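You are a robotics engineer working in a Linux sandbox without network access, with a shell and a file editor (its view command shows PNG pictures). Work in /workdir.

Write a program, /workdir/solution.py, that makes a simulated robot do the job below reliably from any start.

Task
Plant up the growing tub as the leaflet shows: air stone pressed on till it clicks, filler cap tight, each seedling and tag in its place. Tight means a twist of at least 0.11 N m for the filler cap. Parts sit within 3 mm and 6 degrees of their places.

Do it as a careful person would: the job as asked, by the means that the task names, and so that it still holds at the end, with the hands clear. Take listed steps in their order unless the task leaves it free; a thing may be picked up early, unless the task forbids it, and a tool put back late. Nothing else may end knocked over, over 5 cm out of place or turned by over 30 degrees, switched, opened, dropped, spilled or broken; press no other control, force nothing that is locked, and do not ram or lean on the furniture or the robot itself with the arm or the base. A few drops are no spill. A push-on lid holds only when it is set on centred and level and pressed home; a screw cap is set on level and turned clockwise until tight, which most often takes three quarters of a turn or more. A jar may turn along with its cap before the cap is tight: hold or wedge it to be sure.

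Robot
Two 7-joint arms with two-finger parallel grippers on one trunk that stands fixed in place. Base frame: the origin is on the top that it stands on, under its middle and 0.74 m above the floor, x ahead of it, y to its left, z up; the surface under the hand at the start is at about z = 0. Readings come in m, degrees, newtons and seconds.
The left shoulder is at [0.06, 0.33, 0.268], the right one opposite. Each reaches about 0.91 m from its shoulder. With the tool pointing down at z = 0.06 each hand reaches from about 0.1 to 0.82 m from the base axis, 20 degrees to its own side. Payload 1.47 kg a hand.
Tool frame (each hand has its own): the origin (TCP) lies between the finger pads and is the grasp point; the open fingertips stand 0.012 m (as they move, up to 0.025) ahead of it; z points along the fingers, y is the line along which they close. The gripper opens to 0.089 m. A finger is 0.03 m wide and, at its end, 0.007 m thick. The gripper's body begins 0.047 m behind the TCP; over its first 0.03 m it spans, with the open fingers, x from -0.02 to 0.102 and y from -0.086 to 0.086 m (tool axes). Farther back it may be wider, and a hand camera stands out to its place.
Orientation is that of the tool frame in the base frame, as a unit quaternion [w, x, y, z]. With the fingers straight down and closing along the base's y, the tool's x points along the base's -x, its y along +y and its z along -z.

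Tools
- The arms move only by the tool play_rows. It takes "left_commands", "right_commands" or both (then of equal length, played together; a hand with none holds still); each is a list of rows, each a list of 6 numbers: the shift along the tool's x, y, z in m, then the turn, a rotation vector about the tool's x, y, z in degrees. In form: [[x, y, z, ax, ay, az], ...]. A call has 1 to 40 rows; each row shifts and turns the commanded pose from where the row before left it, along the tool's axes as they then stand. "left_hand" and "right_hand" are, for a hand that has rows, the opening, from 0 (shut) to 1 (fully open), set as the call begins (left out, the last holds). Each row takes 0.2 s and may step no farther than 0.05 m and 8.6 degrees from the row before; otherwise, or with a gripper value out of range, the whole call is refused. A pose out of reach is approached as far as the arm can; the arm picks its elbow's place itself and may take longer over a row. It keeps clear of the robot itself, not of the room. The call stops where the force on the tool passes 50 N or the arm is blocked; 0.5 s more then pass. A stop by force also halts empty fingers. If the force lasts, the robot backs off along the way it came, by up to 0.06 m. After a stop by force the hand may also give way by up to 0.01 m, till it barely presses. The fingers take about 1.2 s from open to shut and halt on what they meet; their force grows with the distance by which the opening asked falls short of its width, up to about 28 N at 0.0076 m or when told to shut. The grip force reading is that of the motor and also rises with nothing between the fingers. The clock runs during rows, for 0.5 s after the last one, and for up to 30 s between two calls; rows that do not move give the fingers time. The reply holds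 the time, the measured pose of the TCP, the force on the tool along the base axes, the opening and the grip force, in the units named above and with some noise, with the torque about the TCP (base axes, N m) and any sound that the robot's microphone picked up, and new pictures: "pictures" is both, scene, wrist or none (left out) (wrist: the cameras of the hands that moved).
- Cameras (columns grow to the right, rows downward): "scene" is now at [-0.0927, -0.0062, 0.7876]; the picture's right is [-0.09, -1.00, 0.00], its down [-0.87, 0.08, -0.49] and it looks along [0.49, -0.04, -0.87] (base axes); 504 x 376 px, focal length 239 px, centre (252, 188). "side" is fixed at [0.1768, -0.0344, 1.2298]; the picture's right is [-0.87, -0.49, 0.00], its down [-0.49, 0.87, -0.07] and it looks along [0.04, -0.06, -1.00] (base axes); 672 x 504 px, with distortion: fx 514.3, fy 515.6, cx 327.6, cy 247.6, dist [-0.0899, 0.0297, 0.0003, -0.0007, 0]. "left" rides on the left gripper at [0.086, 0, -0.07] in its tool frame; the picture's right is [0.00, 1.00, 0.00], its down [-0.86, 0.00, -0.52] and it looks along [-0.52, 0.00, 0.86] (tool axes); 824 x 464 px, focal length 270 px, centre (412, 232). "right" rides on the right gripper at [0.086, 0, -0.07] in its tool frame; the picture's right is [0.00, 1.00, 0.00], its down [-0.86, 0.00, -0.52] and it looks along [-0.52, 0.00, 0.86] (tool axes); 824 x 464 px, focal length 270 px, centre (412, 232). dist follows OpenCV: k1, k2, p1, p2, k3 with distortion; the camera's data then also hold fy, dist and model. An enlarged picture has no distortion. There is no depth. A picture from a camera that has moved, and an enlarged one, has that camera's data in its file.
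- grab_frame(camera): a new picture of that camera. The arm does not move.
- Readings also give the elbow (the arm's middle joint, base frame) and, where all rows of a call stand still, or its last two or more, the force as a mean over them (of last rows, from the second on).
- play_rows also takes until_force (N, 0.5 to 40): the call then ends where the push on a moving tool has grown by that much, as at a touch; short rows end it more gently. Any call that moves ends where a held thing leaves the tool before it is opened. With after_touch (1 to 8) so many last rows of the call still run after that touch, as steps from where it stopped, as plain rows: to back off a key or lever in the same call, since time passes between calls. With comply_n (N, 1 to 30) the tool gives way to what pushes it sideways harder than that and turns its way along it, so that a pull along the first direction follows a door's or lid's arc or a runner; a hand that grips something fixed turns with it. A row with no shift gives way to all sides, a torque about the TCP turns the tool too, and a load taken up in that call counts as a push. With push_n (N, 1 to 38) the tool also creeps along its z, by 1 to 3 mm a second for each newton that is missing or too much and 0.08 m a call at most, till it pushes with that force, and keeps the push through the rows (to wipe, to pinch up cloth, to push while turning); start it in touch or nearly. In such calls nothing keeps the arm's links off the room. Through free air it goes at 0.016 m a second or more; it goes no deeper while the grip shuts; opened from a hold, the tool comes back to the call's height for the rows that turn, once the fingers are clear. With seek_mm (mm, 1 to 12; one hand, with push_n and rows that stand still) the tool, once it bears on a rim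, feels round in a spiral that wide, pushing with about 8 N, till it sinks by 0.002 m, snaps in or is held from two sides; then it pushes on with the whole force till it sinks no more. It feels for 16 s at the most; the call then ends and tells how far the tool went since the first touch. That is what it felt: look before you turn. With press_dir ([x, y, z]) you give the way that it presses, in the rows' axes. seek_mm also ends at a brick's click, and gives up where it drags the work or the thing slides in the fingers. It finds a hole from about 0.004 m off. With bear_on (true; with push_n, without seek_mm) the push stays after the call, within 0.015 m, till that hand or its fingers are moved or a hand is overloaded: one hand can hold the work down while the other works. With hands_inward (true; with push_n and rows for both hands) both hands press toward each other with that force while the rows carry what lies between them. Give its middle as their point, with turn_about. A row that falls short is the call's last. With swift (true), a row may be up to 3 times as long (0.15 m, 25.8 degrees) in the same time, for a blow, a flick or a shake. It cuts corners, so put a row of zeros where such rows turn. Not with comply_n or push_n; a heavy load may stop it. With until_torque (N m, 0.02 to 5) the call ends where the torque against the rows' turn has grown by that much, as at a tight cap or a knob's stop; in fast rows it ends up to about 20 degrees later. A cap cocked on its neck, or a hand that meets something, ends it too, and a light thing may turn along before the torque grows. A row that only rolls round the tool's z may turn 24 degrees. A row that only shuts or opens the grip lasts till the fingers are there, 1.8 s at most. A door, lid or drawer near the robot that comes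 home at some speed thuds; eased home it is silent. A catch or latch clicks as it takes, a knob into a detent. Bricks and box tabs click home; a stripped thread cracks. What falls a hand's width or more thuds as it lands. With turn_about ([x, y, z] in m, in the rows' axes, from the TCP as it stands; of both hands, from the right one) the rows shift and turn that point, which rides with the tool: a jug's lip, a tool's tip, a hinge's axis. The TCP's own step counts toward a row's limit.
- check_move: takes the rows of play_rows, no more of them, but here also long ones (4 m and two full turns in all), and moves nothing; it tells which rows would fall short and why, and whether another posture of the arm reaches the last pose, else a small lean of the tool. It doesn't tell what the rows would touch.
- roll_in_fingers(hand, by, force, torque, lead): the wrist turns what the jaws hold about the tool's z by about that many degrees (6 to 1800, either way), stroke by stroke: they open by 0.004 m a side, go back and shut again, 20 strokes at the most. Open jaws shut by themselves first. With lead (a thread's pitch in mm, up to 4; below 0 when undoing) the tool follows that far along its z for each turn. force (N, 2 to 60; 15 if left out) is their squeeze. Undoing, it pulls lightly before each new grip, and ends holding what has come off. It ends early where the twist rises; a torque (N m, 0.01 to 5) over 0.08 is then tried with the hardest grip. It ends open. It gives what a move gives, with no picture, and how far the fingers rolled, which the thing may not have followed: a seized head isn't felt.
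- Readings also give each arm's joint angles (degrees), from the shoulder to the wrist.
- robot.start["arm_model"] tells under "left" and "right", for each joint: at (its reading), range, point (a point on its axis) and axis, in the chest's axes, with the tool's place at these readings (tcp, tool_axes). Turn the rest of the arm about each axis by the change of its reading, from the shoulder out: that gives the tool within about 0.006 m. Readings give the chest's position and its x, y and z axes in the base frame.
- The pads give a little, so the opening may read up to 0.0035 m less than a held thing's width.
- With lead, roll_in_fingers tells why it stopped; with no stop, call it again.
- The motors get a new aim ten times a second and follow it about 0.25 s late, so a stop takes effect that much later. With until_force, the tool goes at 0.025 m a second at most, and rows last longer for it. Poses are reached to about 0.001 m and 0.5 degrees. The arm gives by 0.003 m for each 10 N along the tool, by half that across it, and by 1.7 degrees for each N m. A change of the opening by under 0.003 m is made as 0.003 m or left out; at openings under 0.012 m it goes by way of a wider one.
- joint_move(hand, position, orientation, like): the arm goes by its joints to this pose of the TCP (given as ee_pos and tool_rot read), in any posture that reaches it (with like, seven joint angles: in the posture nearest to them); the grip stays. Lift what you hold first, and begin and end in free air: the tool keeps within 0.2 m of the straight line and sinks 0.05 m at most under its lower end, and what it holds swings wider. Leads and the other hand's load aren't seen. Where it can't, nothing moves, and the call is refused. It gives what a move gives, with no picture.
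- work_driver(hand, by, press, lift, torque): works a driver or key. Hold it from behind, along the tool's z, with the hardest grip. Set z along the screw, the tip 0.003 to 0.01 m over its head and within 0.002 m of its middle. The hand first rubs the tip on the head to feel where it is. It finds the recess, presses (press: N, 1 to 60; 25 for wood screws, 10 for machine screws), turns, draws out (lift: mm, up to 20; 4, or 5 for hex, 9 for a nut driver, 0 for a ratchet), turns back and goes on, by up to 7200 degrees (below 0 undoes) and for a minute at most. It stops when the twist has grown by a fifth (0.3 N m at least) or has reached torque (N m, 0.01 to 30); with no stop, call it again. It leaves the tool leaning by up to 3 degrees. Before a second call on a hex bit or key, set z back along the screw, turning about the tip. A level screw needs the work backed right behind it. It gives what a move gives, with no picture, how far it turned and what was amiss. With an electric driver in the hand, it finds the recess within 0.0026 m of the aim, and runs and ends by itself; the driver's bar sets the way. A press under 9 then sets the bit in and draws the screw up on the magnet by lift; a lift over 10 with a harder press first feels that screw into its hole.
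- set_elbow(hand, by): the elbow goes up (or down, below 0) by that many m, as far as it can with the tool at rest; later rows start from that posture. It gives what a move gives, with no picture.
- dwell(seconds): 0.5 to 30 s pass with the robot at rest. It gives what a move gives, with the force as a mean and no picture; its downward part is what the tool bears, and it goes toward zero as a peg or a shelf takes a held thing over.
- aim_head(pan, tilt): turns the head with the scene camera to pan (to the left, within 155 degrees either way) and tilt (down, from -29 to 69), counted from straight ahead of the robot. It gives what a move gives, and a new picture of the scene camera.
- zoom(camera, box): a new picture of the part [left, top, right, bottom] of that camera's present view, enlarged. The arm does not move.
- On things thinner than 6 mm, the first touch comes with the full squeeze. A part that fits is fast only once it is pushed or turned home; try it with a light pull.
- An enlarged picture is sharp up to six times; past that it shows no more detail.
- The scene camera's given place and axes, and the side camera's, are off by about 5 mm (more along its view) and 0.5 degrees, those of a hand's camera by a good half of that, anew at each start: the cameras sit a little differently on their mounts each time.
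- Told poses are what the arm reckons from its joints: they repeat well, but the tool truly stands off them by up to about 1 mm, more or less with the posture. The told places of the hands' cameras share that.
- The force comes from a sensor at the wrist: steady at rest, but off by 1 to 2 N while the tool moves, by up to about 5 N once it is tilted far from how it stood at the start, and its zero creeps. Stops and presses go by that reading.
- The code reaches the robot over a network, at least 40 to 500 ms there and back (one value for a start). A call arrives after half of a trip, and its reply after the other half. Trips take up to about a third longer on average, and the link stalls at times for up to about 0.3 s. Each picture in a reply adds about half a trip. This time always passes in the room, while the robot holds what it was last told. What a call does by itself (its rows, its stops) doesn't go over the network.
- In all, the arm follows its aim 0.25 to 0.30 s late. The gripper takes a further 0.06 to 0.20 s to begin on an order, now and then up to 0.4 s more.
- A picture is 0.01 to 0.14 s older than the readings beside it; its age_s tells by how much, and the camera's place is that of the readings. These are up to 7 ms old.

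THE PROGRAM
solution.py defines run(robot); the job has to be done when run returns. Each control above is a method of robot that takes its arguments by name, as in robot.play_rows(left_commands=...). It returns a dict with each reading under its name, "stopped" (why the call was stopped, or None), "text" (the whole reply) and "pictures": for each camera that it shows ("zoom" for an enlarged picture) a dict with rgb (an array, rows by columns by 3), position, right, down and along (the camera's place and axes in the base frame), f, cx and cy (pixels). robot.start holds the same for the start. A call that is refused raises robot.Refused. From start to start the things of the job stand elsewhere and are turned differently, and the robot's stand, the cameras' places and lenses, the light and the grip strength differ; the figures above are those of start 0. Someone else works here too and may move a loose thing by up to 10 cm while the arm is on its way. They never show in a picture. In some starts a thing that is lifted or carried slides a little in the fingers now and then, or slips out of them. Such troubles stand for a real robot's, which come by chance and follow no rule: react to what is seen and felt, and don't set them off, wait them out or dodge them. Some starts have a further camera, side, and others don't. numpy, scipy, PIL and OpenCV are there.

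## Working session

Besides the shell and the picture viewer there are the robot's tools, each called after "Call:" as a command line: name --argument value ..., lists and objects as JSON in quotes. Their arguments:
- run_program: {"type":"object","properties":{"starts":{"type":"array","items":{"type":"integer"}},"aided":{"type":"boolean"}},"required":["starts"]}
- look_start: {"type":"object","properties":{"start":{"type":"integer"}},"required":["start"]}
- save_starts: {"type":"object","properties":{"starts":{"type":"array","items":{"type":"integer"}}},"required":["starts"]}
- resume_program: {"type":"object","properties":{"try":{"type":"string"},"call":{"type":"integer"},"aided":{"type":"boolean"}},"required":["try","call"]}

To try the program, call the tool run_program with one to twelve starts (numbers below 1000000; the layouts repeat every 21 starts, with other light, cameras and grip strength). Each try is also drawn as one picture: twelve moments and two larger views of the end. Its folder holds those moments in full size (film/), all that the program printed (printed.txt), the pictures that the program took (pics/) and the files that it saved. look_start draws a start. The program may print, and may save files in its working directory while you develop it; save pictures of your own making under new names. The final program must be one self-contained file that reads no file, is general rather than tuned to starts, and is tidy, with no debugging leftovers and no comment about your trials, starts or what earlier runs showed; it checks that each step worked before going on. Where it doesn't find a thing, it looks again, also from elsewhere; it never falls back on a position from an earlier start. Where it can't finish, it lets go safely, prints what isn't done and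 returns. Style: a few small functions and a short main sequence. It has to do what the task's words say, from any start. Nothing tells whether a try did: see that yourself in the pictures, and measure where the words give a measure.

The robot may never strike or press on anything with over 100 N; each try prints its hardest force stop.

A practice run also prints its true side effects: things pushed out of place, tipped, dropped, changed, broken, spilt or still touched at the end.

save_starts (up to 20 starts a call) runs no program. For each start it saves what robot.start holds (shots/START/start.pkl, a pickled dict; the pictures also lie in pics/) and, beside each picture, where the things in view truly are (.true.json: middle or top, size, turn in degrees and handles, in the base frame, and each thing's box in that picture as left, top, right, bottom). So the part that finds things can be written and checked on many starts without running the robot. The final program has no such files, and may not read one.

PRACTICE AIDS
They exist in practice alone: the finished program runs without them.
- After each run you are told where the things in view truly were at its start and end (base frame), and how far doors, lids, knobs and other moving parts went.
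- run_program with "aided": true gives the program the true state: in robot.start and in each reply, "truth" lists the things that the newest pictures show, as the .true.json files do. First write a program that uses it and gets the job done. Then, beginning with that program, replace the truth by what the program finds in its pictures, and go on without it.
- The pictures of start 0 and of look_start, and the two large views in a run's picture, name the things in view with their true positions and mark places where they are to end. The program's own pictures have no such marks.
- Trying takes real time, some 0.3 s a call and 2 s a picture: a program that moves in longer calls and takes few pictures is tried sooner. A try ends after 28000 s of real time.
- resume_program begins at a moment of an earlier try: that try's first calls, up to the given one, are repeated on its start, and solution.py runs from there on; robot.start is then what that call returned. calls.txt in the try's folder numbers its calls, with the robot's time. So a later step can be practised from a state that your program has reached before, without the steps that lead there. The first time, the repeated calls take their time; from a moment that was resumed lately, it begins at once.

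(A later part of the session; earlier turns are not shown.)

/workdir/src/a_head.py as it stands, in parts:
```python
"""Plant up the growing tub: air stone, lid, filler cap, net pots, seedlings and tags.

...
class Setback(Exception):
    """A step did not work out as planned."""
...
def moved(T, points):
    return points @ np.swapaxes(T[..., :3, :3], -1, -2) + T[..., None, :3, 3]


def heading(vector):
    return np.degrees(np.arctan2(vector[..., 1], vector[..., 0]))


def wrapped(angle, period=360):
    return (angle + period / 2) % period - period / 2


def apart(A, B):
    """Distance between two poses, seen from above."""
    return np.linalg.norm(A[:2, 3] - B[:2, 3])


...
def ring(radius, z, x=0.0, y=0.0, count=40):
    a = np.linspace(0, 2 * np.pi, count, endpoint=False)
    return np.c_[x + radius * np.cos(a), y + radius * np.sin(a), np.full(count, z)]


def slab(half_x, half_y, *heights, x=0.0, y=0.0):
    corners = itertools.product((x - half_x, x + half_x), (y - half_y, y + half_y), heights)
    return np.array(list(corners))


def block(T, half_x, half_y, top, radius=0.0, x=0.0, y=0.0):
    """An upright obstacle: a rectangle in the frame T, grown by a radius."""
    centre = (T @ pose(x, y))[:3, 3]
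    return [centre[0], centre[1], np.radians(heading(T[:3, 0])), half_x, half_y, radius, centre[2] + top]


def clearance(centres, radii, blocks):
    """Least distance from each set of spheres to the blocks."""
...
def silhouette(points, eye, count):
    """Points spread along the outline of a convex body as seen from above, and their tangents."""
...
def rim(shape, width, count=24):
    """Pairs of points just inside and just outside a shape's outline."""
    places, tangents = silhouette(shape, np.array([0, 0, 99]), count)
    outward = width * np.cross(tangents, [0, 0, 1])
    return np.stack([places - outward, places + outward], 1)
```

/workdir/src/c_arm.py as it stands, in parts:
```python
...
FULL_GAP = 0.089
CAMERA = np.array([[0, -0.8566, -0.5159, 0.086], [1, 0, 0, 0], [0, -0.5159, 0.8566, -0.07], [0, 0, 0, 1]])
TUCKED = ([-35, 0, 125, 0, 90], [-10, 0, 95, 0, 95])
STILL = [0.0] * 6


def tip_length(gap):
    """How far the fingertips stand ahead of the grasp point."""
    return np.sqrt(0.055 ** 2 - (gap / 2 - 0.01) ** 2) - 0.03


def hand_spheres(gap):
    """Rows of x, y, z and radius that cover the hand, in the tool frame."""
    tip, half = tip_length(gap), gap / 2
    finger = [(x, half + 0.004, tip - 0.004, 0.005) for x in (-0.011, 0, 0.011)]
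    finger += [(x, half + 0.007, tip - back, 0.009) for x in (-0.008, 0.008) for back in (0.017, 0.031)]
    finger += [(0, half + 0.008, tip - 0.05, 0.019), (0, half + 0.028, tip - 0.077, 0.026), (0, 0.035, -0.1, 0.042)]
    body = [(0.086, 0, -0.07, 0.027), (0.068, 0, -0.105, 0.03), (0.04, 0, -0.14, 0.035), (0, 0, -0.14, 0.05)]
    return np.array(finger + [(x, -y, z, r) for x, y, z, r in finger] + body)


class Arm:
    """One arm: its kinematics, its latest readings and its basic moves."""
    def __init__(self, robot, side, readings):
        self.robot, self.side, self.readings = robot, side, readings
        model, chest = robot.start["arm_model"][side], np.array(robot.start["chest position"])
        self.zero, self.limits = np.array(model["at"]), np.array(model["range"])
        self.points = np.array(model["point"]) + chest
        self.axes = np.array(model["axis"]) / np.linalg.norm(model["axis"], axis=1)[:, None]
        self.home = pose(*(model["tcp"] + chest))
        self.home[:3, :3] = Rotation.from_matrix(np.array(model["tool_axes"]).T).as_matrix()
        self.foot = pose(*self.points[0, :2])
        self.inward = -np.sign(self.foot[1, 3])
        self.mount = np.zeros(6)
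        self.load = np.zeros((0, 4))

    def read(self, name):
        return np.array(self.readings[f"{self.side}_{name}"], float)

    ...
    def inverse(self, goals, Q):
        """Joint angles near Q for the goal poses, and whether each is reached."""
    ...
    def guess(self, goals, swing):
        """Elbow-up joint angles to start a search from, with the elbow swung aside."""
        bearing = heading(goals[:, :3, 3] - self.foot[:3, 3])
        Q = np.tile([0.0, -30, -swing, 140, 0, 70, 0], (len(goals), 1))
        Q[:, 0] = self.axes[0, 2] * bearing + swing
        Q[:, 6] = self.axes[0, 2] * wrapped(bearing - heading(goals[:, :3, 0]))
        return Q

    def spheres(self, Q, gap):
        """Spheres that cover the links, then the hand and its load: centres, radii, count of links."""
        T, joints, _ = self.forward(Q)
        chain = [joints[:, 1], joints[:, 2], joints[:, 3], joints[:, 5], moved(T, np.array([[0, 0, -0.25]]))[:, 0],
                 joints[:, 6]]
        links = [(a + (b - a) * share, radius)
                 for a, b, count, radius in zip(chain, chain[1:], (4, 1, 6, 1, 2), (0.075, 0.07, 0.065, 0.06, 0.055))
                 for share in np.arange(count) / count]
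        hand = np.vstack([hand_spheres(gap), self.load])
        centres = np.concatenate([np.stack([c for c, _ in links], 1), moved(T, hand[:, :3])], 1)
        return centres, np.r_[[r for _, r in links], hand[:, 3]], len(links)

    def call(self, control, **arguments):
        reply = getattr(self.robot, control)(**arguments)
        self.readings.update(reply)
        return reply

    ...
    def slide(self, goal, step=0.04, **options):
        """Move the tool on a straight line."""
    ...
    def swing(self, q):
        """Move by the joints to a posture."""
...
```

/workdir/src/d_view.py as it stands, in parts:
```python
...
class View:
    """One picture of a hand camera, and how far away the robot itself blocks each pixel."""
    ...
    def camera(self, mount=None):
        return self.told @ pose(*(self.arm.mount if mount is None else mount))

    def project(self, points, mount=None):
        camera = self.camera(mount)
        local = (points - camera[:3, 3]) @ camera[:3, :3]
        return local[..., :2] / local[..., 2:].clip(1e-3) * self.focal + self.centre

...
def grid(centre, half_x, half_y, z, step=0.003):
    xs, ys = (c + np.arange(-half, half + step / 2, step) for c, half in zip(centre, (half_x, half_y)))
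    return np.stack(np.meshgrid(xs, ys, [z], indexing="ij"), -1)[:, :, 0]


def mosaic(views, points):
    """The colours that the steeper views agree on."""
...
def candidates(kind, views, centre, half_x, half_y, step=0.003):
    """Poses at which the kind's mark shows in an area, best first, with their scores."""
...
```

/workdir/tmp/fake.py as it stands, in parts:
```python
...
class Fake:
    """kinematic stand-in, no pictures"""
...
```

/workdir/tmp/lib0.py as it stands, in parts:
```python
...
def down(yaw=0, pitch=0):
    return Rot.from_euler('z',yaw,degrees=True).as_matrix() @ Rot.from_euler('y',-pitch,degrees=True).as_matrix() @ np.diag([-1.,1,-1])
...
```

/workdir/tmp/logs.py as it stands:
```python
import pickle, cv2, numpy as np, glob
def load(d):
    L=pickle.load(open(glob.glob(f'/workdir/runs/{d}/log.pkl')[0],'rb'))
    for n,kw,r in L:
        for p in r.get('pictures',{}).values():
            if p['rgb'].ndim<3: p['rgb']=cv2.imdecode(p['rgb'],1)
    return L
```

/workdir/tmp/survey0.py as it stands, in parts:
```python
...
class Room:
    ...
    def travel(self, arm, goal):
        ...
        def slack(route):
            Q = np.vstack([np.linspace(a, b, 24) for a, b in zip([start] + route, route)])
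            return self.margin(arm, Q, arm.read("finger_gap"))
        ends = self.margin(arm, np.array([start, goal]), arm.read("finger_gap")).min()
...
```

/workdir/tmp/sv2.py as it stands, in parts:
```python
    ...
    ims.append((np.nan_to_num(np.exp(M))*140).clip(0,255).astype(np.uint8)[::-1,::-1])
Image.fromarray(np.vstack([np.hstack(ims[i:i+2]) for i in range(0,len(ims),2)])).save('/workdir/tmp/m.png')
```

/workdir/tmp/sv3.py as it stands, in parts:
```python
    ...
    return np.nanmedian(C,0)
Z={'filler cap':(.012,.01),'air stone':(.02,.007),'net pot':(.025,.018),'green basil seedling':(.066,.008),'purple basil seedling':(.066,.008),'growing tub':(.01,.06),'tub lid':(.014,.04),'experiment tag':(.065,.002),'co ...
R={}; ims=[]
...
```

```bash
cd /workdir && cat > src/b_kinds.py <<'E'


# ---------------------------------------------------------------- the parts

@dataclass(eq=False)
class Kind:
    """What is known of a part, in its own frame (origin under its middle).

    mark: how to spot it from above: hue, height, contrast and the point pairs that show it.
    outlines: convex bodies, each with the hue in which it stands out.
    solids: the arguments of block() that cover it.
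    yaws: the turns in which it looks different.
    width, grip_height: where the fingertips take it.
    """
    name: str
    mark: tuple
    outlines: list
    solids: list
    yaws: tuple = (0,)
    width: float = 0.0
    grip_height: float = 0.0

    @property
    def round(self):
        return len(self.yaws) == 1

    @property
    def height(self):
        return max(solid[2] for solid in self.solids)


def turned(*profile):
    return np.vstack([ring(radius, z) for radius, z in profile])


CORNERS = list(itertools.product((1, -1), (1, -1)))
HOLES = [(0.066 * i, 0.043 * j) for i, j in CORNERS]
SLOTS = [(0.122 * i, 0.043 * j) for i, j in CORNERS]
HALF_TURN = tuple(range(0, 180, 4))
FRONT = rim(slab(0.21, 0.025, 0, y=0.017), 0.009, 48)

TUB = Kind("tub", ("blue", 0.07, 0.25, rim(slab(0.147, 0.092, 0), 0.015, 36)),
           [(slab(0.145, 0.09, 0, 0.085), "blue"), (turned((0.0112, 0.006), (0.0112, 0.018)), "pale")],
           [(0.145, 0.09, 0.003)] + [(0.145, 0.003, 0.085, 0, 0, y) for y in (-0.087, 0.087)]
           + [(0.003, 0.09, 0.085, 0, x, 0) for x in (-0.142, 0.142)], HALF_TURN)
LID = Kind("lid", ("bright", 0.015, 0.3, np.vstack([rim(slab(0.145, 0.09, 0), 0.007, 28)]
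                                                   + [rim(ring(0.0223, 0, *hole), -0.007, 4) for hole in HOLES])),
           [(slab(0.145, 0.09, 0.0135), "bright")] + [(ring(0.0223, 0.0135, *hole), "dark") for hole in HOLES],
           [(0.145, 0.09, 0), (0, 0, 0.04, 0.016)], HALF_TURN, 0.032, 0.02)
LEAFLET = Kind("leaflet", ("pale", 0.015, 0.2, FRONT[FRONT[:, 1, 1] < 0.04]),
               [(np.vstack([slab(0.21, 0, 0.004), slab(0.21, 0, 0.264, y=0.15)]), None)],
               [(0.212, 0.095 - y / 2, 1.73 * y + 0.035, 0, 0, 0.095 + y / 2) for y in np.arange(0, 0.15, 0.017)],
               tuple(range(-110, -69, 2)))
HOLDER = Kind("tag holder", ("bright", 0.015, 0.2, rim(slab(0.096, 0.02, 0), 0.006, 32)),
              [(slab(0.096, 0.02, 0.012), "bright")], [(0.096, 0.02, 0.026)], HALF_TURN)
STONE = Kind("air stone", ("blue", 0.015, 0.5, rim(ring(0.0155, 0), 0.007)),
             [(turned((0.0145, 0), (0.0145, 0.028)), "blue")], [(0, 0, 0.03, 0.015)], width=0.0285, grip_height=0.012)
CAP = Kind("filler cap", ("red", 0.015, 0.6, rim(ring(0.02, 0), 0.006)),
           [(turned((0.0197, 0), (0.0197, 0.018)), "red")], [(0, 0, 0.018, 0.02)], width=0.0396, grip_height=0.005)
POT = Kind("net pot", ("dark", 0.03, 0.6, rim(ring(0.027, 0), 0.007)),
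           [(turned((0.0185, 0), (0.026, 0.026), (0.026, 0.036)), "dark")], [(0, 0, 0.036, 0.026)],
           width=0.049, grip_height=0.027)
GREEN, PURPLE = (Kind(f"{colour} seedling", (colour, 0.07, 0.17, rim(ring(0.018, 0), 0.011)),
                      [(turned((0.0145, 0), (0.0175, 0.042)), "dark")], [(0, 0, 0.078, 0.019)],
                      width=0.0336, grip_height=0.029) for colour in ("green", "purple"))
ORANGE, WHITE = (Kind(f"{colour} tag", None, [(slab(0.015, 0.0011, 0.038, 0.068), None)], [(0.015, 0.002, 0.068)],
                      HALF_TURN, 0.0023, 0.048) for colour in ("orange", "white"))


@dataclass(eq=False)
class Thing:
    """A part in the room, placed relative to the thing that carries it."""
    kind: Kind
    offset: np.ndarray
    base: "Thing" = None

    @property
    def pose(self):
        return self.base.pose @ self.offset if self.base else self.offset

    def blocks(self):
        return [block(self.pose, *solid) for solid in self.kind.solids]
E
python3 - <<'E'
c=open('/workdir/src/c_arm.py').read()
c=c.replace('''    body = [(0.086, 0, -0.07, 0.027), (0.068, 0, -0.105, 0.03), (0.04, 0, -0.14, 0.035), (0, 0, -0.14, 0.05)]
    return np.array(finger + [(x, -y, z, r) for x, y, z, r in finger] + body)''','''    return np.array(finger + [(x, -y, z, r) for x, y, z, r in finger])''')
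c=c.replace('STILL = [0.0] * 6','''STILL = [0.0] * 6
HAND_BODY = [(0.045, 0, -0.04, 0.016), (0.086, 0, -0.07, 0.027), (0.068, 0, -0.105, 0.03), (0.04, 0, -0.14, 0.035),
             (0, 0, -0.14, 0.05)]''')
c=c.replace('def hand_spheres','def finger_spheres').replace('that cover the hand, in','that cover the fingers, in')
c=c.replace('''        self.mount = np.zeros(6)
        self.load = np.zeros((0, 4))
''','''        self.rest = self.read("joint angles")
        self.mount, self.grey = np.zeros(6), np.zeros(3)
        self.load = np.zeros((0, 4))
''')
c=c.replace('''    def spheres(self, Q, gap):
        """Spheres that cover the links, then the hand and its load: centres, radii, count of links."""''','''    def spheres(self, Q, gap, load=()):
        """Spheres that cover the links, then the hand and a load: centres, radii, count of links."""''')
c=c.replace('np.vstack([hand_spheres(gap), self.load])','np.vstack([finger_spheres(gap), HAND_BODY, *load])')
c=c.replace('''        self.load = np.zeros((0, 4))
''','')
c=c.replace('CAMERA = np.array([[0, -0.8566, -0.5159, 0.086], [1, 0, 0, 0], [0, -0.5159, 0.8566, -0.07], [0, 0, 0, 1]])\n','')
open('/workdir/src/c_arm.py','w').write(c)
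E
cat > src/e_room.py <<'E'


# ---------------------------------------------------------------- the room

def bench_end(view):
    """Where the grey bench gives way to the warm floor, on the robot's right."""
    points = grid((0.5, -0.675), 0.2, 0.325, 0, 0.004)
    colours = view.colours(points)
    warmth = np.where(colours.max(2) > np.log(33), -hue("blue", colours), np.nan)
    fall = np.nan_to_num(np.clip(warmth[:, :-4] - warmth[:, 4:], -0.25, 0.25)).mean(0)
    return points[0, fall.argmax() + 2, 1]


class Room:
    """The arms, the things and the free space between them. One arm works while the other rests."""

    def __init__(self, robot):
        readings = dict(robot.start)
        self.arms = [Arm(robot, side, readings) for side in ("left", "right")]
        self.end = bench_end(self.view(self.arms[1], robot.start["pictures"]["right"]))
        self.fixtures = [block(pose(0, self.end - 0.565), 2, 0.5, 2), block(pose(0.2, self.end - 0.135), 0.07, 0.1, 2),
                         block(pose(-0.06), 0.05, 0, 1, 0.05), block(pose(-0.02), 0.06, 0, 0.08, 0.045),
                         block(pose(0.36, self.end + 1.62), 0.12, 0.5, 0.11),
                         block(pose(0.62, self.end + 1.8), 0.12, 0.5, 0.27)]
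        self.fixtures += [block(arm.foot, 0, 0, 0.015, 0.066) for arm in self.arms]
        self.unexplored = [block(pose(0.6), 0.1, 1, 0.27), block(pose(), 2, 2, 0.15)]
        self.things = []

    def other(self, arm):
        return self.arms[arm is self.arms[0]]

    def all(self, *kinds):
        return [thing for thing in self.things if thing.kind in kinds]

    def blocks(self, without=None):
        return self.fixtures + [solid for thing in self.things if thing is not without for solid in thing.blocks()]

    def elbow_room(self, places, without=None):
        """How far each place on the bench is from the nearest thing."""
        below = np.c_[places[:, :2], -np.ones(len(places))]
        return clearance(below[:, None], 0, self.blocks(without))

    def view(self, arm, picture):
        other = self.other(arm)
        centres, radii, _ = other.spheres(other.read("joint angles")[None], other.read("finger_gap"))
        fingers = finger_spheres(arm.read("finger_gap"))
        columns = [(*a.foot[:2, 3], z, 0.05) for a in self.arms for z in np.arange(0.03, 0.25, 0.05)]
        return View(arm, picture, np.vstack([np.c_[centres[0], radii], columns,
                                             np.c_[moved(arm.tool, fingers[:, :3]), fingers[:, 3]]]))

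    def look(self, arm):
        return self.view(arm, arm.call("grab_frame", camera=arm.side)["pictures"][arm.side])

    def margin(self, arm, Q, gap, without=None, load=()):
        """The free space around the arm in each posture."""
        centres, radii, links = arm.spheres(Q, gap, load)
        other = self.other(arm)
        theirs, their_radii, _ = other.spheres(other.rest[None], FULL_GAP)
        between = np.linalg.norm(centres[:, :, None] - theirs[0], axis=-1) - their_radii - radii[:, None]
        own = clearance(centres[:, links:], radii[links:], [block(arm.foot, 0, 0, 0.34, 0.07)])
        around = clearance(centres, radii, self.blocks(without) + self.unexplored)
        return np.minimum.reduce([around, between.min((1, 2)), own])

    def travel(self, arm, goal, without=None, load=()):
        """Go to a posture by a free way, drawing the hand in between if need be."""
        self.rest(self.other(arm))
        start, gap = arm.read("joint angles"), arm.read("finger_gap")
        vias = [np.r_[a[0], tuck, b[6]] for tuck in TUCKED for a in (start, goal) for b in (start, goal)]
        routes = [[]] + [[via] for via in vias] + [list(pair) for pair in itertools.permutations(vias, 2)]
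        needed = min(self.margin(arm, np.array([start, goal]), gap, without, load).min(), 0.015) - 0.004
        for route in routes:
            way = np.vstack([np.linspace(a, b, 24) for a, b in zip([start] + route, route + [goal])])
            if self.margin(arm, way, gap, without, load).min() > needed:
                for posture in route + [goal]:
                    arm.swing(posture)
                return
        raise Setback(f"there is no free way for the {arm.side} arm")

    def rest(self, arm):
        if np.abs(arm.read("joint angles") - arm.rest).max() > 5:
            self.travel(arm, arm.rest)

    def lookouts(self, arm, bearings):
        """High postures that look down on the bench at these bearings, counted inward."""
        postures = []
        for bearing in bearings:
            goals = np.array([arm.foot @ pose(yaw=bearing * arm.inward) @ pose(reach, 0, 0.43, 0, -lean, 180)
                              for reach, lean in ((0.38, 20), (0.42, 10), (0.46, 0))])
            Q, reached = arm.inverse(goals, arm.guess(goals, 0))
            postures += list(Q[reached & (self.margin(arm, Q, FULL_GAP) > 0.01)][:1])
        return postures

    def make_way(self):
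        """Raise both hands and give each arm a resting place at its own side."""
        for arm in self.arms:
            raised = arm.tool
            raised[1:3, 3] = np.maximum(raised[1:3, 3], [self.end + 0.1, 0.38])
            arm.slide(raised)
            arm.rest = arm.read("joint angles")
        for arm in self.arms:
            arm.rest = self.lookouts(arm, range(-50, 30, 10))[0]
            self.rest(arm)
E
cat > src/f_plan.py <<'E'


# ---------------------------------------------------------------- planning

HOVER = 0.25
AMPLE = 0.012
TURNS = np.arange(0, 360, 15)


@dataclass
class Carry:
    """One way to take a thing to a seat: the grip in the thing's frame and the postures above both ends."""
    score: float
    arm: Arm
    grip: np.ndarray
    first: np.ndarray
    last: np.ndarray
    seat: Thing


def at_height(T, z):
    T = T.copy()
    T[..., 2, 3] = z
    return T


def grips(kind, lean):
    """Tool poses on a part, all round it."""
    height = kind.grip_height + 0.012 * abs(np.sin(np.radians(lean)))
    return np.array([pose(0, 0, height, turn, -lean, 180) @ pose(z=-tip_length(kind.width))
                     for turn in (TURNS[::12] if kind in (ORANGE, WHITE) else TURNS)])


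def stances(room, arm, tools, gap, without=None):
    """For each tool pose, the best posture above it and a score for the free space on the way down."""
    swings = np.repeat([0, -25, 25, -50, 50], len(tools))
    low = np.tile(tools, (5, 1, 1))
    high = at_height(low, HOVER)
    above, reached = arm.inverse(high, arm.guess(high, swings))
    below, also_reached = arm.inverse(low, above)
    score = np.where(reached & also_reached, AMPLE, -1)
    for Q in (above, below):
        spare = np.minimum(Q - EASY_RANGE[0], EASY_RANGE[1] - Q).min(1)
        score = np.minimum.reduce([score, room.margin(arm, Q, gap, without), spare * 0.001])
    score -= 4e-5 * np.abs(swings) + 1e-5 * np.abs(above[:, 6])
    best = score.reshape(5, -1).argmax(0) * len(tools) + np.arange(len(tools))
    return above[best], score[best]


def best_carry(room, thing, source, seat, leans):
    """The best single carry from a pose to a seat, with either arm."""
    kind, options = thing.kind, []
    for lean, arm in itertools.product(leans, room.arms):
        if max(apart(arm.foot, source), apart(arm.foot, seat.pose)) > 0.85:
            continue
        holds = grips(kind, lean)
        first, taking = stances(room, arm, source @ holds, kind.width + 0.027, thing)
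        last, setting = stances(room, arm, seat.pose @ holds, kind.width + 0.016, thing)
        spins = (np.arange(len(holds)) - np.arange(len(holds))[:, None]) * 360 // len(holds)
        score = np.minimum(taking[:, None], setting) + 0.1 * (taking[:, None] + setting) - 2.5e-4 * abs(lean)
        score[(spins % 180 != 0) & (not kind.round)] = -1
        i, j = np.unravel_index(score.argmax(), score.shape)
        options.append(Carry(score[i, j], arm, holds[i], first[i], last[j],
                             Thing(kind, seat.offset @ pose(yaw=spins[i, j]), seat.base)))
        if score[i, j] > AMPLE:
            break
    return max(options, key=lambda carry: carry.score, default=None)


def stopovers(room, thing, goal):
    """Free seats where a thing can be set down to be taken anew, handiest first."""
    if thing.kind in (ORANGE, WHITE):
        seats = [Thing(thing.kind, pose(*slot, 0.014), room.all(LID)[0]) for slot in SLOTS]
        return [seat for seat in seats if all(apart(seat.pose, other.pose) > 0.02 for other in room.things)]
    places = grid((0.35, room.end + 0.58), 0.25, 0.5, 0, 0.025).reshape(-1, 3)
    space = room.elbow_room(places, thing) - np.linalg.norm(thing.kind.outlines[0][0][:, :2], axis=1).max()
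    seats = []
    for arm in room.arms:
        reach = np.linalg.norm(places - arm.foot[:3, 3], axis=1)
        worth = np.minimum(space, 0.06) - 0.1 * np.linalg.norm(places - (thing.pose + goal)[:3, 3] / 2, axis=1)
        worth[(space < 0.02) | (reach < 0.24) | (reach > 0.6)] = -1
        for _ in range(3):
            best = places[worth.argmax()]
            seats += [Thing(thing.kind, pose(*best))] * bool(worth.max() > -1)
            worth[np.linalg.norm(places - best, axis=1) < 0.1] = -1
    return seats


def plan(room, thing, seat):
    """The next carry that brings a thing to its seat, straight or by a stopover."""
    leans = (0, 12, -12, 24, -24)
    last_leans = leans if thing.kind in (ORANGE, WHITE) else leans[:1] if thing.kind in (STONE, CAP) else leans[:3]
    options = [best_carry(room, thing, thing.pose, seat, last_leans)]
    for stopover in stopovers(room, thing, seat.pose):
        if any(carry and carry.score > 0.006 for carry in options):
            break
        onward = best_carry(room, thing, stopover.pose, seat, last_leans)
        carry = onward and onward.score > 0 and best_carry(room, thing, thing.pose, stopover, leans)
        if carry:
            carry.score = min(carry.score + 0.003, onward.score) - 0.003
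            options.append(carry)
    options = [carry for carry in options if carry and carry.score > -0.006]
    if not options:
        raise Setback(f"no arm can take the {thing.kind.name} to its place")
    return max(options, key=lambda carry: carry.score)
E
python3 - <<'E'
c=open('/workdir/src/c_arm.py').read()
c=c.replace('STILL = [0.0] * 6','EASY_RANGE = np.array([[-170, -110, -170, 15, -170, -90, -160], [170, 110, 170, 184, 170, 170, 160]])\nSTILL = [0.0] * 6')
open('/workdir/src/c_arm.py','w').write(c)
E
cat > src/g_find.py <<'E'


# ---------------------------------------------------------------- finding things

def on_bench(kind, play=0.01):
    """The spread for a fit of something that stands level."""
    return [play, play, 0, 0 if kind.round else 400 * play, 0, 0]


def spot(room, kind, views, count=1):
    """Add things of a kind where they show best and nothing known stands."""
    for score, T in candidates(kind, views, (0.32, room.end + 0.56), 0.39, 0.58):
        if count and score > 0.55 and room.elbow_room(T[None, :3, 3])[0] > 0.012:
            room.things.append(Thing(kind, fit(views, kind.outlines, T, on_bench(kind), 0.012)[0]))
            count -= 1
    if count:
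        raise Setback(f"a {kind.name} is not in sight")


def face_tube(tub, views):
    """Turn the tub's frame so that its air tube leads off along +y."""
    ridges = []
    for side in (1, -1):
        strip = hue("bright", mosaic(views, moved(tub.pose, grid((0, 0.038 * side), 0.014, 0.016, 0.009, 0.002))))
        ridges.append(np.nanmean(strip[3:-3].max(0) - np.maximum(strip[0], strip[-1])))
    tub.offset = tub.offset @ pose(yaw=180 * int(np.argmax(ridges)))
    return ridges


def list_tags(room, holder, views):
    """Add the holder's four tags; the two redder ones are the orange ones."""
    places = [pose(x, 0, 0.012) for x in (-0.072, -0.024, 0.024, 0.072)]
    redness = []
    for place in places:
        head = grid((0, 0), 0.01, 0.01, 0, 0.004)[..., [0, 2, 1]] + [0, 0, 0.053]
        redness.append(np.nanmedian([hue("red", view.colours(moved(holder.pose @ place, head))) for view in views]))
    for place, rank in zip(places, np.argsort(np.argsort(redness))):
        room.things.append(Thing(ORANGE if rank >= 2 else WHITE, place, holder))
    return redness
E
cd tmp; cat > sv.py <<'E'
import sys,types,glob,warnings,time; sys.path.insert(0,'/workdir/tmp')
from logs import *; from truths import truth; from PIL import Image
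warnings.simplefilter('ignore')
for f in sorted(glob.glob('/workdir/src/*.py')): exec(compile(open(f).read(),f,'exec'))
def replay(d,upto=None):
    """room and all views of a run"""
    L=load(d); st=L[0][2]; room=Room(types.SimpleNamespace(start=st)); rd=room.arms[0].readings; V=[]
    for i,(n,kw,r) in enumerate(L[:upto]):
        rd.update(r)
        for a in room.arms:
            if a.side in r.get('pictures',{}): V.append(room.view(a,r['pictures'][a.side])); V[-1].i=i; V[-1].truth=r.get('truth',[]); V[-1].gap=a.read('finger_gap')
    return room,V,L
def survey(s):
    room,V,L=replay(sorted(glob.glob(f'/workdir/runs/01[12]_start{s}'))[-1].split('/')[-1])
    for a in room.arms:
        c=np.concatenate([v.colours(grid((.25,a.foot[1,3]*.3),.2,.33,0,.01)).reshape(-1,3) for v in V if v.arm is a]); a.grey=np.nanmedian(c,0)
    tr={}
    for n,kw,r in L:
        for t in r.get('truth',[]): tr[(t['name'],tuple(np.round(t['centre'],2)))]=t
    return room,V,list(tr.values())
END=[-.55,-.85,-.55,-.85,-.45,-.65,-.45,-.85,-.65,-.75,-.55,-.85,-.85,-.55,-.75,-.55,-.55,-.45,-.45,-.85,-.45]
NAMES={'tub':'growing tub','lid':'tub lid','green seedling':'green basil seedling','purple seedling':'purple basil seedling','orange tag':'experiment tag','white tag':'control tag'}
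def picture(v,items=(),dim=True):
    im=(np.exp(v.layers[...,:3])-8).clip(0,255).astype(np.uint8)
    if dim: im[v.layers[...,3]<9]=im[v.layers[...,3]<9]*.75+20
    im=np.ascontiguousarray(im)
    for outl,T in items:
        for body,name in outl:
            P,_=silhouette(moved(T,body),v.camera()[:3,3],90); uv=v.project(P)
            for q in uv[np.abs(uv).max(1)<3000]: cv2.rectangle(im,(int(round(q[0])),int(round(q[1]))),(int(round(q[0])),int(round(q[1]))),(0,255,0),-1)
    return im
def sheet(ims,cols=4,sc=1,fn='/workdir/tmp/m.png'):
    ims=[cv2.resize(im,None,fx=sc,fy=sc,interpolation=cv2.INTER_AREA if sc<1 else cv2.INTER_NEAREST) for im in ims]
    while len(ims)%cols: ims.append(ims[0]*0)
    Image.fromarray(np.vstack([np.hstack(ims[i:i+cols]) for i in range(0,len(ims),cols)])).save(fn)
E
cat > pl1.py <<'E'
from sv import *
OUT={}
for s in range(21):
    room,V,tr=survey(s)
    for k,n in ((TUB,1),(LID,1),(LEAFLET,1),(HOLDER,1),(CAP,1),(STONE,1),(GREEN,2),(PURPLE,2),(POT,4)): spot(room,k,V,n)
    tub=room.all(TUB)[0]; r=face_tube(tub,V); red=list_tags(room,room.all(HOLDER)[0],V)
    t=[t for t in tr if t['name']=='growing tub'][0]
    err=[min(np.linalg.norm(th.pose[:2,3]-t['centre'][:2]) for t in tr if t['name']==NAMES.get(th.kind.name,th.kind.name)) for th in room.things[4:]]
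    print(s,round(room.end-END[s],3),np.round(r,2),round(wrapped(heading(tub.pose[:3,0])-t['yaw'])),np.round(red,2),round(max(err)*1e3),np.round(tub.pose[:2,3],2),t['yaw'],flush=True)
    OUT[s]=[(th.kind.name,th.offset,th.base and room.things.index(th.base)) for th in room.things]
pickle.dump(OUT,open('layouts.pkl','wb'))
E
python3 pl1.py
```

```text
0 -0.006 [0.   0.34] 0 [0.31 0.02 0.01 0.34] 5 [ 0.32 -0.05] -99.0
1 -0.002 [0.38 0.01] 0 [0.35 0.02 0.02 0.39] 4 [ 0.34 -0.28] 68.0
2 0.002 [0.  0.4] 0 [0.41 0.03 0.04 0.35] 6 [0.33 0.07] -171.0
3 -0.006 [ 0.26 -0.  ] 0 [0.64 0.04 0.04 0.59] 4 [ 0.31 -0.23] 176.0
4 -0.002 [-0.01  0.63] -1 [0.36 0.02 0.01 0.36] 4 [0.28 0.15] -96.0
5 -0.002 [0.18 0.  ] -1 [0.41 0.01 0.01 0.28] 8 [ 0.27 -0.14] -1.0
6 -0.002 [ 0.36 -0.  ] 1 [0.34 0.01 0.02 0.35] 5 [0.36 0.06] 92.0
7 -0.006 [0.26 0.01] 0 [0.4  0.04 0.05 0.38] 6 [ 0.25 -0.28] 86.0
8 0.002 [ 0.43 -0.  ] 0 [0.45 0.04 0.04 0.47] 3 [ 0.23 -0.09] 69.0
9 -0.002 [-0.01  0.35] 0 [0.39 0.02 0.02 0.43] 4 [ 0.27 -0.1 ] -137.0
10 -0.002 [ 0.38 -0.02] 1 [0.34 0.02 0.02 0.25] 4 [0.26 0.04] 171.0
11 0.006 [-0.    0.49] -1 [ 0.21 -0.   -0.    0.16] 9 [ 0.28 -0.29] -88.0
12 -0.006 [0.48 0.01] 0 [0.52 0.04 0.04 0.51] 3 [ 0.28 -0.29] 85.0
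13 0.002 [-0.    0.45] 0 [0.55 0.03 0.03 0.51] 5 [ 0.3  -0.01] -90.0
14 0.006 [-0.    0.32] 0 [0.33 0.01 0.01 0.32] 7 [ 0.34 -0.18] -80.0
15 -0.006 [0.   0.38] 0 [0.31 0.01 0.01 0.29] 7 [ 0.28 -0.04] -70.0
16 0.006 [ 0.4  -0.01] 0 [0.4  0.03 0.03 0.49] 4 [0.21 0.04] 89.0
17 -0.006 [ 0.22 -0.  ] 0 [0.47 0.02 0.02 0.44] 5 [0.24 0.08] 82.0
18 0.002 [0.01 0.41] 0 [0.44 0.03 0.02 0.39] 4 [0.31 0.08] -90.0
19 -0.01 [-0.01 -0.05] 180 [ 0.39 -0.    0.    0.33] 6 [ 0.3  -0.31] -90.0
20 0.002 [0.47 0.  ] 0 [0.19 0.04 0.03 0.33] 8 [0.3  0.11] 3.0
```

```bash
cd /workdir/tmp; cat > pl2.py <<'E'
from sv import *
from fake import Fake
LAY=pickle.load(open('layouts.pkl','rb')); K={k.name:k for k in (TUB,LID,LEAFLET,HOLDER,CAP,STONE,GREEN,PURPLE,POT,ORANGE,WHITE)}
def setup(s):
    rb=Fake(s,Arm); room=Room(rb); room.make_way(); room.unexplored=[]
    for n,T,b in LAY[s]: room.things.append(Thing(K[n],T,room.things[b] if b is not None else None))
    return rb,room
def jobs(room):
    tub,lid=room.all(TUB,LID)
    return ([Thing(STONE,pose(z=.018),tub),Thing(LID,pose(z=.075),tub),Thing(CAP,pose(z=.025),lid)]+[Thing(POT,pose(*h,-.012),lid) for h in HOLES]
      +[Thing(PURPLE if (tub.pose@pose(*h))[0,3]*0+h[1]>0 else GREEN,pose(*h,-.009),lid) for h in HOLES]+[Thing(ORANGE if h[0]>0 else WHITE,pose(*h,.014),lid) for h in SLOTS])
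if __name__=='__main__':
  for s in map(int,sys.argv[1:]):
    t0=time.time(); rb,room=setup(s); out=f'{s}:'; done=[]
    for seat in jobs(room):
        th=min([t for t in room.all(seat.kind) if t not in done],key=lambda t:apart(t.pose,seat.pose)); out+=' '+seat.kind.name[:3]
        for _ in range(3):
            try:
                c=plan(room,th,seat); lean=round(np.degrees(np.arcsin(c.grip[2,0])))
                out+=f'[{c.arm.side[0]}{lean or ""} {c.score*1e3:.0f}]'
                room.travel(c.arm,c.first); room.travel(c.arm,c.last,th)
            except Setback as e: out+='FAIL '+str(e); break
            th.offset,th.base=c.seat.offset,c.seat.base
            if apart(th.pose,seat.pose)<.001: break
        th.offset,th.base=seat.offset,seat.base; done.append(th)
    print(out,rb.n,f'{time.time()-t0:.0f}s',flush=True)
E
(python3 pl2.py $(seq 0 10) > a.txt 2>&1 &  python3 pl2.py $(seq 11 20) > b.txt 2>&1; wait); cat a.txt b.txt | sed 's/ 1[2-4]\]/]/g'
```

```text
Traceback (most recent call last):
  File "/workdir/tmp/pl2.py", line 19, in <module>
    c=plan(room,th,seat); lean=round(np.degrees(np.arcsin(c.grip[2,0])))
  File "/workdir/src/f_plan.py", line 93, in plan
    options = [best_carry(room, thing, thing.pose, seat, last_leans)]
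               ~~~~~~~~~~^^^^^^^^^^^^^^^^^^^^^^^^^^^^^^^^^^^^^^^^^^^
  File "/workdir/src/f_plan.py", line 57, in best_carry
    first, taking = stances(room, arm, source @ holds, kind.width + 0.027, thing)
                    ~~~~~~~^^^^^^^^^^^^^^^^^^^^^^^^^^^^^^^^^^^^^^^^^^^^^^^^^^^^^^
  File "/workdir/src/f_plan.py", line 39, in stances
    above, reached = arm.inverse(high, arm.guess(high, swings))
                                       ~~~~~~~~~^^^^^^^^^^^^^^
  File "/workdir/src/c_arm.py", line 78, in guess
    Q = np.tile([0.0, -30, -swing, 140, 0, 70, 0], (len(goals), 1))
ValueError: setting an array element with a sequence. The requested array has an inhomogeneous shape after 1 dimensions. The detected shape was (7,) + inhomogeneous part.
Traceback (most recent call last):
  File "/workdir/tmp/pl2.py", line 19, in <module>
    c=plan(room,th,seat); lean=round(np.degrees(np.arcsin(c.grip[2,0])))
  File "/workdir/src/f_plan.py", line 93, in plan
    options = [best_carry(room, thing, thing.pose, seat, last_leans)]
               ~~~~~~~~~~^^^^^^^^^^^^^^^^^^^^^^^^^^^^^^^^^^^^^^^^^^^
  File "/workdir/src/f_plan.py", line 57, in best_carry
    first, taking = stances(room, arm, source @ holds, kind.width + 0.027, thing)
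                    ~~~~~~~^^^^^^^^^^^^^^^^^^^^^^^^^^^^^^^^^^^^^^^^^^^^^^^^^^^^^^
  File "/workdir/src/f_plan.py", line 39, in stances
    above, reached = arm.inverse(high, arm.guess(high, swings))
                                       ~~~~~~~~~^^^^^^^^^^^^^^
  File "/workdir/src/c_arm.py", line 78, in guess
    Q = np.tile([0.0, -30, -swing, 140, 0, 70, 0], (len(goals), 1))
ValueError: setting an array element with a sequence. The requested array has an inhomogeneous shape after 1 dimensions. The detected shape was (7,) + inhomogeneous part.
```

```bash
cd /workdir/tmp; python3 - <<'E'
c=open('/workdir/src/c_arm.py').read()
c=c.replace('''[0.0, -30, -swing, 140, 0, 70, 0], (len(goals), 1))
        Q[:, 0] = self.axes[0, 2] * bearing + swing
''','''[0.0, -30, 0, 140, 0, 70, 0], (len(goals), 1))
        Q[:, 0] = self.axes[0, 2] * bearing + swing
        Q[:, 2] -= swing
''')
open('/workdir/src/c_arm.py','w').write(c)
E
export OMP_NUM_THREADS=1 OPENBLAS_NUM_THREADS=1; (python3 pl2.py $(seq 0 10) > a.txt 2>&1 &  python3 pl2.py $(seq 11 20) > b.txt 2>&1; wait); cat a.txt b.txt | sed 's/ 1[2-4]\]/]/g'
```

```text
0: air[l] lid[l] fil[r12 10][l] net[r] net[r-24 1][l] net[r] net[r] pur[l -1] gre[l -1] pur[r -1] gre[r -1] ora[r] ora[r] whi[r] whi[r] 45 44s
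1: air[l] lid[l] fil[l-12 10][l] net[r] net[r-24 4][r-12 10] net[r] net[r] pur[r -1] gre[r -1] pur[r -1] gre[r -1] ora[r] ora[r] whi[r] whi[r] 41 34s
2: air[r] lid[l] fil[r-12 10][l] net[l] net[l] net[l] net[l-12 7] pur[r -1] gre[l -1] pur[r -1] gre[r-12 -2] ora[r] ora[r] whi[r] whi[r] 43 28s
3: air[l] lid[l] fil[r-24 7][l] net[r-12 11] net[r] net[r] net[r] pur[r-12 -2] gre[r -1] pur[r -1] gre[r -1] ora[r-12 11] ora[r] whi[r] whi[r] 42 25s
4: air[l 9] lid[l] fil[l] net[l] net[l-24 -3][l] net[r] net[r-12 11] pur[r -2] gre[r -1] pur[l -1] gre[r -1] ora[l] ora[r] whi[r] whi[r] 43 41s
5: air[l] lid[l] fil[l] net[l12 6] net[r] net[r-12 7] net[r-12 10] pur[r -1] gre[r -1] pur[r -1] gre[r -1] ora[r] ora[r] whi[r] whi[r] 36 25s
6: air[l-24 -1][l] lid[l] fil[r] net[l] net[r] net[r] net[l-24 2][l] pur[l -1] gre[l -1] pur[l12 -2] gre[l -1] ora[l] ora[r] whi[l] whi[r] 45 47s
7: air[r-12 9]FAIL there is no free way for the right arm lid[l] fil[l] net[r-12 11] net[r] net[r-12 7] net[r] pur[r -2] gre[r -1] pur[r-12 -2] gre[r -1] ora[r] ora[r] whi[r-12 11] whi[r] 36 23s
8: air[r] lid[l] fil[r] net[l] net[r-24 8][l] net[r] net[r] pur[l -1] gre[l-12 -2] pur[r -1] gre[r -1] ora[r] ora[r] whi[r 11] whi[r] 45 30s
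9: air[r] lid[l] fil[l] net[r-24 8][l] net[r-24 5][r] net[r] net[r-12 11] pur[r -1] gre[r -1] pur[r -1] gre[r -1] ora[r] ora[r] whi[r] whi[r] 46 37s
10: air[r] lid[l] fil[r-12 -1][r] net[l-24 4][l] net[l] net[r] net[r-24 7][l] pur[l -1] gre[r -1] pur[r -1] gre[r -1] ora[r] ora[r] whi[r] whi[r] 48 47s
11: air[l] lid[l] fil[l] net[r] net[r-12 11] net[r] net[r-12 11] pur[r -1] gre[r-12 -2] pur[r -1] gre[r -1] ora[r] ora[r] whi[r] whi[r] 35 21s
12: air[l 11] lid[l] fil[r 8] net[r] net[r] net[r-12 9] net[r] pur[r -1] gre[r -1] pur[r-12 -2] gre[r -1] ora[r] ora[r] whi[r] whi[r] 35 26s
13: air[r] lid[l] fil[l] net[l] net[l] net[l] net[r] pur[r -1] gre[r -1] pur[r -2] gre[r-12 -2] ora[r] ora[r] whi[r] whi[r] 40 36s
14: air[l] lid[l] fil[l] net[r] net[r] net[r] net[r] pur[l -2] gre[r -1] pur[r -1] gre[r-12 -2] ora[r] ora[r] whi[r] whi[r] 38 23s
15: air[r] lid[l] fil[l] net[r] net[r-12 9] net[r] net[r-24 2]FAIL there is no free way for the right arm pur[l -1] gre[l12 -2] pur[r -1] greFAIL no arm can take the green seedling to its place ora[r] ora[r] whi[r] whi[r] 35 36s
16: air[l] lid[l] fil[r] net[l] net[l] net[r-24 8][l] net[r] pur[r -1] gre[l -1] pur[l -1] gre[r -1] ora[r] ora[r] whi[r] whi[r] 44 28s
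17: air[l] lid[l] fil[r] net[l] net[l 11] net[r-12 11] net[r] pur[l -1] gre[r -2] pur[l-12 -2] gre[r -1] ora[l] ora[r] whi[l] whi[l] 46 34s
18: air[r12 10][l] lid[l] fil[r12 10][r] net[l] net[l] net[r] net[l-12 9] pur[l -1] gre[l -1] pur[r-12 -2] gre[r-12 -2] ora[l] ora[r] whi[r] whi[r] 47 34s
19: air[l 5][l] lid[l] fil[l] net[l12 11] net[r-24 6][l-12 9] net[r-12 11] net[r] pur[r -1] gre[r -1] pur[r-12 -2] gre[r -1] ora[r] ora[r] whi[r] whi[r] 43 43s
20: air[l] lid[l] fil[l-24 8][r] net[l-24 7][l] net[r] net[r] net[r] pur[l -1] gre[l -1] pur[l -1] gre[l-12 -2] ora[l] ora[r] whi[l] whi[r] 46 32s
```

```bash
cd /workdir/tmp; python3 - <<'E'
c=open('/workdir/src/e_room.py').read()
c=c.replace('''        return self.fixtures + [solid for thing in self.things if thing is not without for solid in thing.blocks()]
''','''        standing = [thing for thing in self.things if thing is not without and not (thing.kind is POT and thing.base)]
        return self.fixtures + [solid for thing in standing for solid in thing.blocks()]
''')
open('/workdir/src/e_room.py','w').write(c)
E
cat > pl3.py <<'E'
from pl2 import *
for s in (0,1,4,6,7,9,10,15,19):
    rb,room=setup(s)
    for th in room.things[4:14]:
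        arm=min(room.arms,key=lambda a:apart(a.foot,th.pose)); r=apart(arm.foot,th.pose)
        if r>.15 and not(s==15 and th.kind is GREEN): continue
        out=f'{s} {th.kind.name} {arm.side} r={r:.3f} b={heading((th.pose-arm.foot)[:3,3]):.0f} end={room.end:.2f}'
        for lean in (-12,-24,-32,-40):
            H=grips(th.kind,lean); Q,sc=stances(room,arm,th.pose@H,th.kind.width+.027,th); i=sc.argmax()
            out+=f' | {lean}: {sc[i]*1e3:.0f} {Q[i].round().astype(int).tolist() if lean==-24 else ""}'
        print(out)
E
python3 pl3.py
```

```text
0 green seedling right r=0.143 b=61 end=-0.56 | -12: -1000  | -24: 10 [66, -50, 11, 151, -5, 98, -33] | -32: 12  | -40: 0 
1 net pot right r=0.118 b=-70 end=-0.85 | -12: -1000  | -24: 8 [-52, -53, -15, 151, -5, 104, 16] | -32: 12  | -40: 12 
4 net pot right r=0.109 b=87 end=-0.45 | -12: -1000  | -24: -77 [52, -56, 15, 153, 12, 107, -1] | -32: -46  | -40: -15 
6 air stone left r=0.101 b=47 end=-0.45 | -12: -1000  | -24: 4 [-16, -59, -21, 153, -9, 108, 21] | -32: 12  | -40: 12 
6 net pot right r=0.128 b=92 end=-0.45 | -12: -1000  | -24: -78 [56, -52, 15, 151, 13, 105, 3] | -32: -46  | -40: -13 
9 air stone left r=0.147 b=-40 end=-0.75 | -12: -1000  | -24: 12 [40, -44, 1, 148, -1, 100, -4] | -32: 12  | -40: 12 
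9 net pot right r=0.120 b=-93 end=-0.75 | -12: -1000  | -24: 9 [-93, -50, 1, 151, 0, 103, -2] | -32: 12  | -40: 12 
10 filler cap left r=0.118 b=-58 end=-0.55 | -12: -1000  | -24: -1 [36, -67, 30, 154, 7, 103, -59] | -32: -5  | -40: -3 
15 green seedling right r=0.183 b=-1 end=-0.56 | -12: 10  | -24: 12 [1, -36, 4, 143, -3, 96, -11] | -32: 10  | -40: 7 
15 green seedling right r=0.145 b=100 end=-0.56 | -12: -1000  | -24: 10 [63, -49, 14, 150, 15, 103, 10] | -32: 12  | -40: 12 
19 net pot right r=0.139 b=-58 end=-0.86 | -12: -1000  | -24: 11 [-62, -48, -8, 150, 4, 100, 24] | -32: 10  | -40: 7 
```

```bash
cd /workdir/tmp; python3 - <<'E'
c=open('/workdir/src/e_room.py').read()
c=c.replace('''        own = clearance(centres[:, links:], radii[links:], [block(arm.foot, 0, 0, 0.34, 0.07)])
''','''        columns = [block(arm.foot, 0, 0, 0.34, 0.066), block(other.foot, 0, 0, 0.25, 0.052)]
        own = clearance(centres[:, links:], radii[links:], columns)
''')
open('/workdir/src/e_room.py','w').write(c)
c=open('/workdir/src/f_plan.py').read()
c=c.replace("leans = (0, 12, -12, 24, -24)","leans = (0, 12, -12, 24, -24, -32)")
open('/workdir/src/f_plan.py','w').write(c)
c=open('pl2.py').read()
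c=c.replace("out+='FAIL '+str(e)","out+='FAIL '+str(e)+str([c.arm.read('joint angles').round(),c.first.round(),c.last.round()])")
open('pl2.py','w').write(c)
E
export OMP_NUM_THREADS=1 OPENBLAS_NUM_THREADS=1; (python3 pl2.py $(seq 0 10) > a.txt 2>&1 &  python3 pl2.py $(seq 11 20) > b.txt 2>&1; wait); cat a.txt b.txt | sed 's/ 1[0-4]\]/]/g; s/ [a-z]*\[[lr]\] / . /g;s/ [a-z]*\[[lr]\] / . /g'
```

```text
0: . . fil[r12][l] . net[r-32 2][r] . . . . . . . . . . 43 27s
1: . . fil[l-12][l] . net[r-32 6][l] . . . . . . . . . . 43 8s
2: . . fil[r-12][l] . . . net[l-12 7] pur[r12] . . gre[r-12] . . . . 43 9s
3: . . fil[r-24 7][l] net[r-12] . . . pur[r-12] . . . ora[r-12] . . . 42 7s
4: air[l 9] . . . net[l-24 -3][l] . net[r-12] pur[r12 7] . . . . . . . 43 20s
5: . . . net[l12 6] . net[r-12 7] net[r-12] pur[r-12] . . gre[r-12] . . . . 36 7s
6: air[l-32 6][r] . . . . . net[l-32 3][l12 9] . . pur[l12] . . . . . 47 27s
7: air[r-12 9]FAIL there is no free way for the right arm[array([ 88., -49.,  -4., 151.,   2.,  89.,  25.]), array([ 88., -49.,  -4., 151.,   2.,  89.,  25.]), array([ 77.,  -5.,  -0., 117.,   0.,  80.,   1.])] . . net[r-12] . net[r-12 7] . pur[r-12] . pur[r-12 8] . . . whi[r-12] . 36 9s
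8: . . . . net[r-24 8][l] . . . gre[l-12] . . . . . . 45 9s
9: . . . net[r-24 8][l] net[r-32 6][l] . net[r-12] . . . . . . . . 46 10s
10: . . fil[r-12 -1][r] net[l-32 5][l] . . net[r-24 7][l] . . pur[r-12] . . . . . 49 40s
11: . . . . net[r-12] . net[r-12] . gre[r-12] . gre[r-12] . . . . 35 5s
12: . . fil[r 8] . . net[r-12 9] . . . pur[r-12] . . . . . 35 6s
13: . . . . . . . . . pur[r-12] gre[r-12] . . . . 40 7s
14: . . . . . . . pur[l12 8] gre[r-12] . gre[r-12 8] . . . . 38 6s
15: . . . . net[r-12 9] . net[r-32 5]FAIL there is no free way for the right arm[array([-54., -45.,   5., 151., -15., 100., -36.]), array([-54., -45.,   5., 151., -15., 100., -36.]), array([-15.,  -9.,  -5., 123.,   5.,  98.,  10.])] pur[l]FAIL there is no free way for the right arm[array([-50., -33.,   0., 120.,  -0.,  73.,   0.]), array([67., 36., -0., 63.,  0., 81.,  7.]), array([ 56.,   6.,  -0., 106.,   0.,  68.,   1.])] gre[l12]FAIL there is no free way for the right arm[array([-50., -33.,   0., 120.,  -0.,  73.,   0.]), array([75., 33., -0., 71.,  0., 64., -1.]), array([ 65.,  -6.,   1., 123.,  -3.,  51.,  13.])] pur[r]FAIL there is no free way for the right arm[array([-54., -45.,   5., 151., -15., 100., -36.]), array([ -3.,   8.,  -0., 103.,   0.,  69.,  -3.]), array([ 57.,  -7.,  -0., 121.,   0.,  66.,   7.])] gre[r-24 6][l] . . . . 35 32s
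16: . . . . . net[r-24 8][l] . . . . . . . . . 44 6s
17: . . . . . net[r-12] . . gre[r-12] pur[l-12] . . . . . 46 5s
18: air[r12][l] . fil[r12][r] . . . net[l-12 9] . . pur[r-12] gre[r-12 8] . . . . 47 13s
19: air[r-32 6][l] . . net[l12] net[r-24 6][l-12 9] net[r-12] . . . pur[r-12] . . . . . 44 25s
20: . . fil[l-24 8][r] net[l-24 7][l] . . . . . . gre[l-12 9] . . . . 46 12s
```

```bash
cd /workdir/tmp; python3 - <<'E'
c=open('/workdir/src/e_room.py').read()
i=c.index('        vias = [np.r_'); j=c.index('    def rest(')
c=c[:i]+'''        vias = [np.r_[turn, tuck, roll] for tuck in TUCKED for turn in (start[0], goal[0], 25)
                for roll in (start[6], goal[6])]
        needed = min(self.margin(arm, np.array([start, goal]), gap, without, load).min(), 0.015) - 0.004
        best, best_route = -1, None
        for route in (list(stops) for count in range(3) for stops in itertools.permutations(vias, count)):
            way = np.vstack([np.linspace(a, b, 24) for a, b in zip([start] + route, route + [goal])])
            margin = self.margin(arm, way, gap, without, load).min()
            if margin > best + 0.001:
                best, best_route = margin, route
            if best > needed:
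                break
        if best < min(needed, -0.004):
            raise Setback(f"there is no free way for the {arm.side} arm")
        for posture in best_route + [goal]:
            arm.swing(posture)

'''+c[j:]
c=c.replace("        if best < min(needed","        DEBUG(best, needed, best_route)\n        if best < min(needed") if 0 else c
open('/workdir/src/e_room.py','w').write(c)
E
python3 pl2.py 7 15 | sed 's/ 1[0-4]\]/]/g; s/ [a-z]*\[[lr]\] / . /g;s/ [a-z]*\[[lr]\] / . /g'
```

```text
7: air[r-12 9][l] . . net[r-12] . net[r-12 7] . pur[r-12] . pur[r-12 8] . . . whi[r-12] . 40 6s
15: . . . . net[r-12 9] . net[r-32 5][r] . gre[l12] . gre[r-24 6][l] . . . . 49 38s
```

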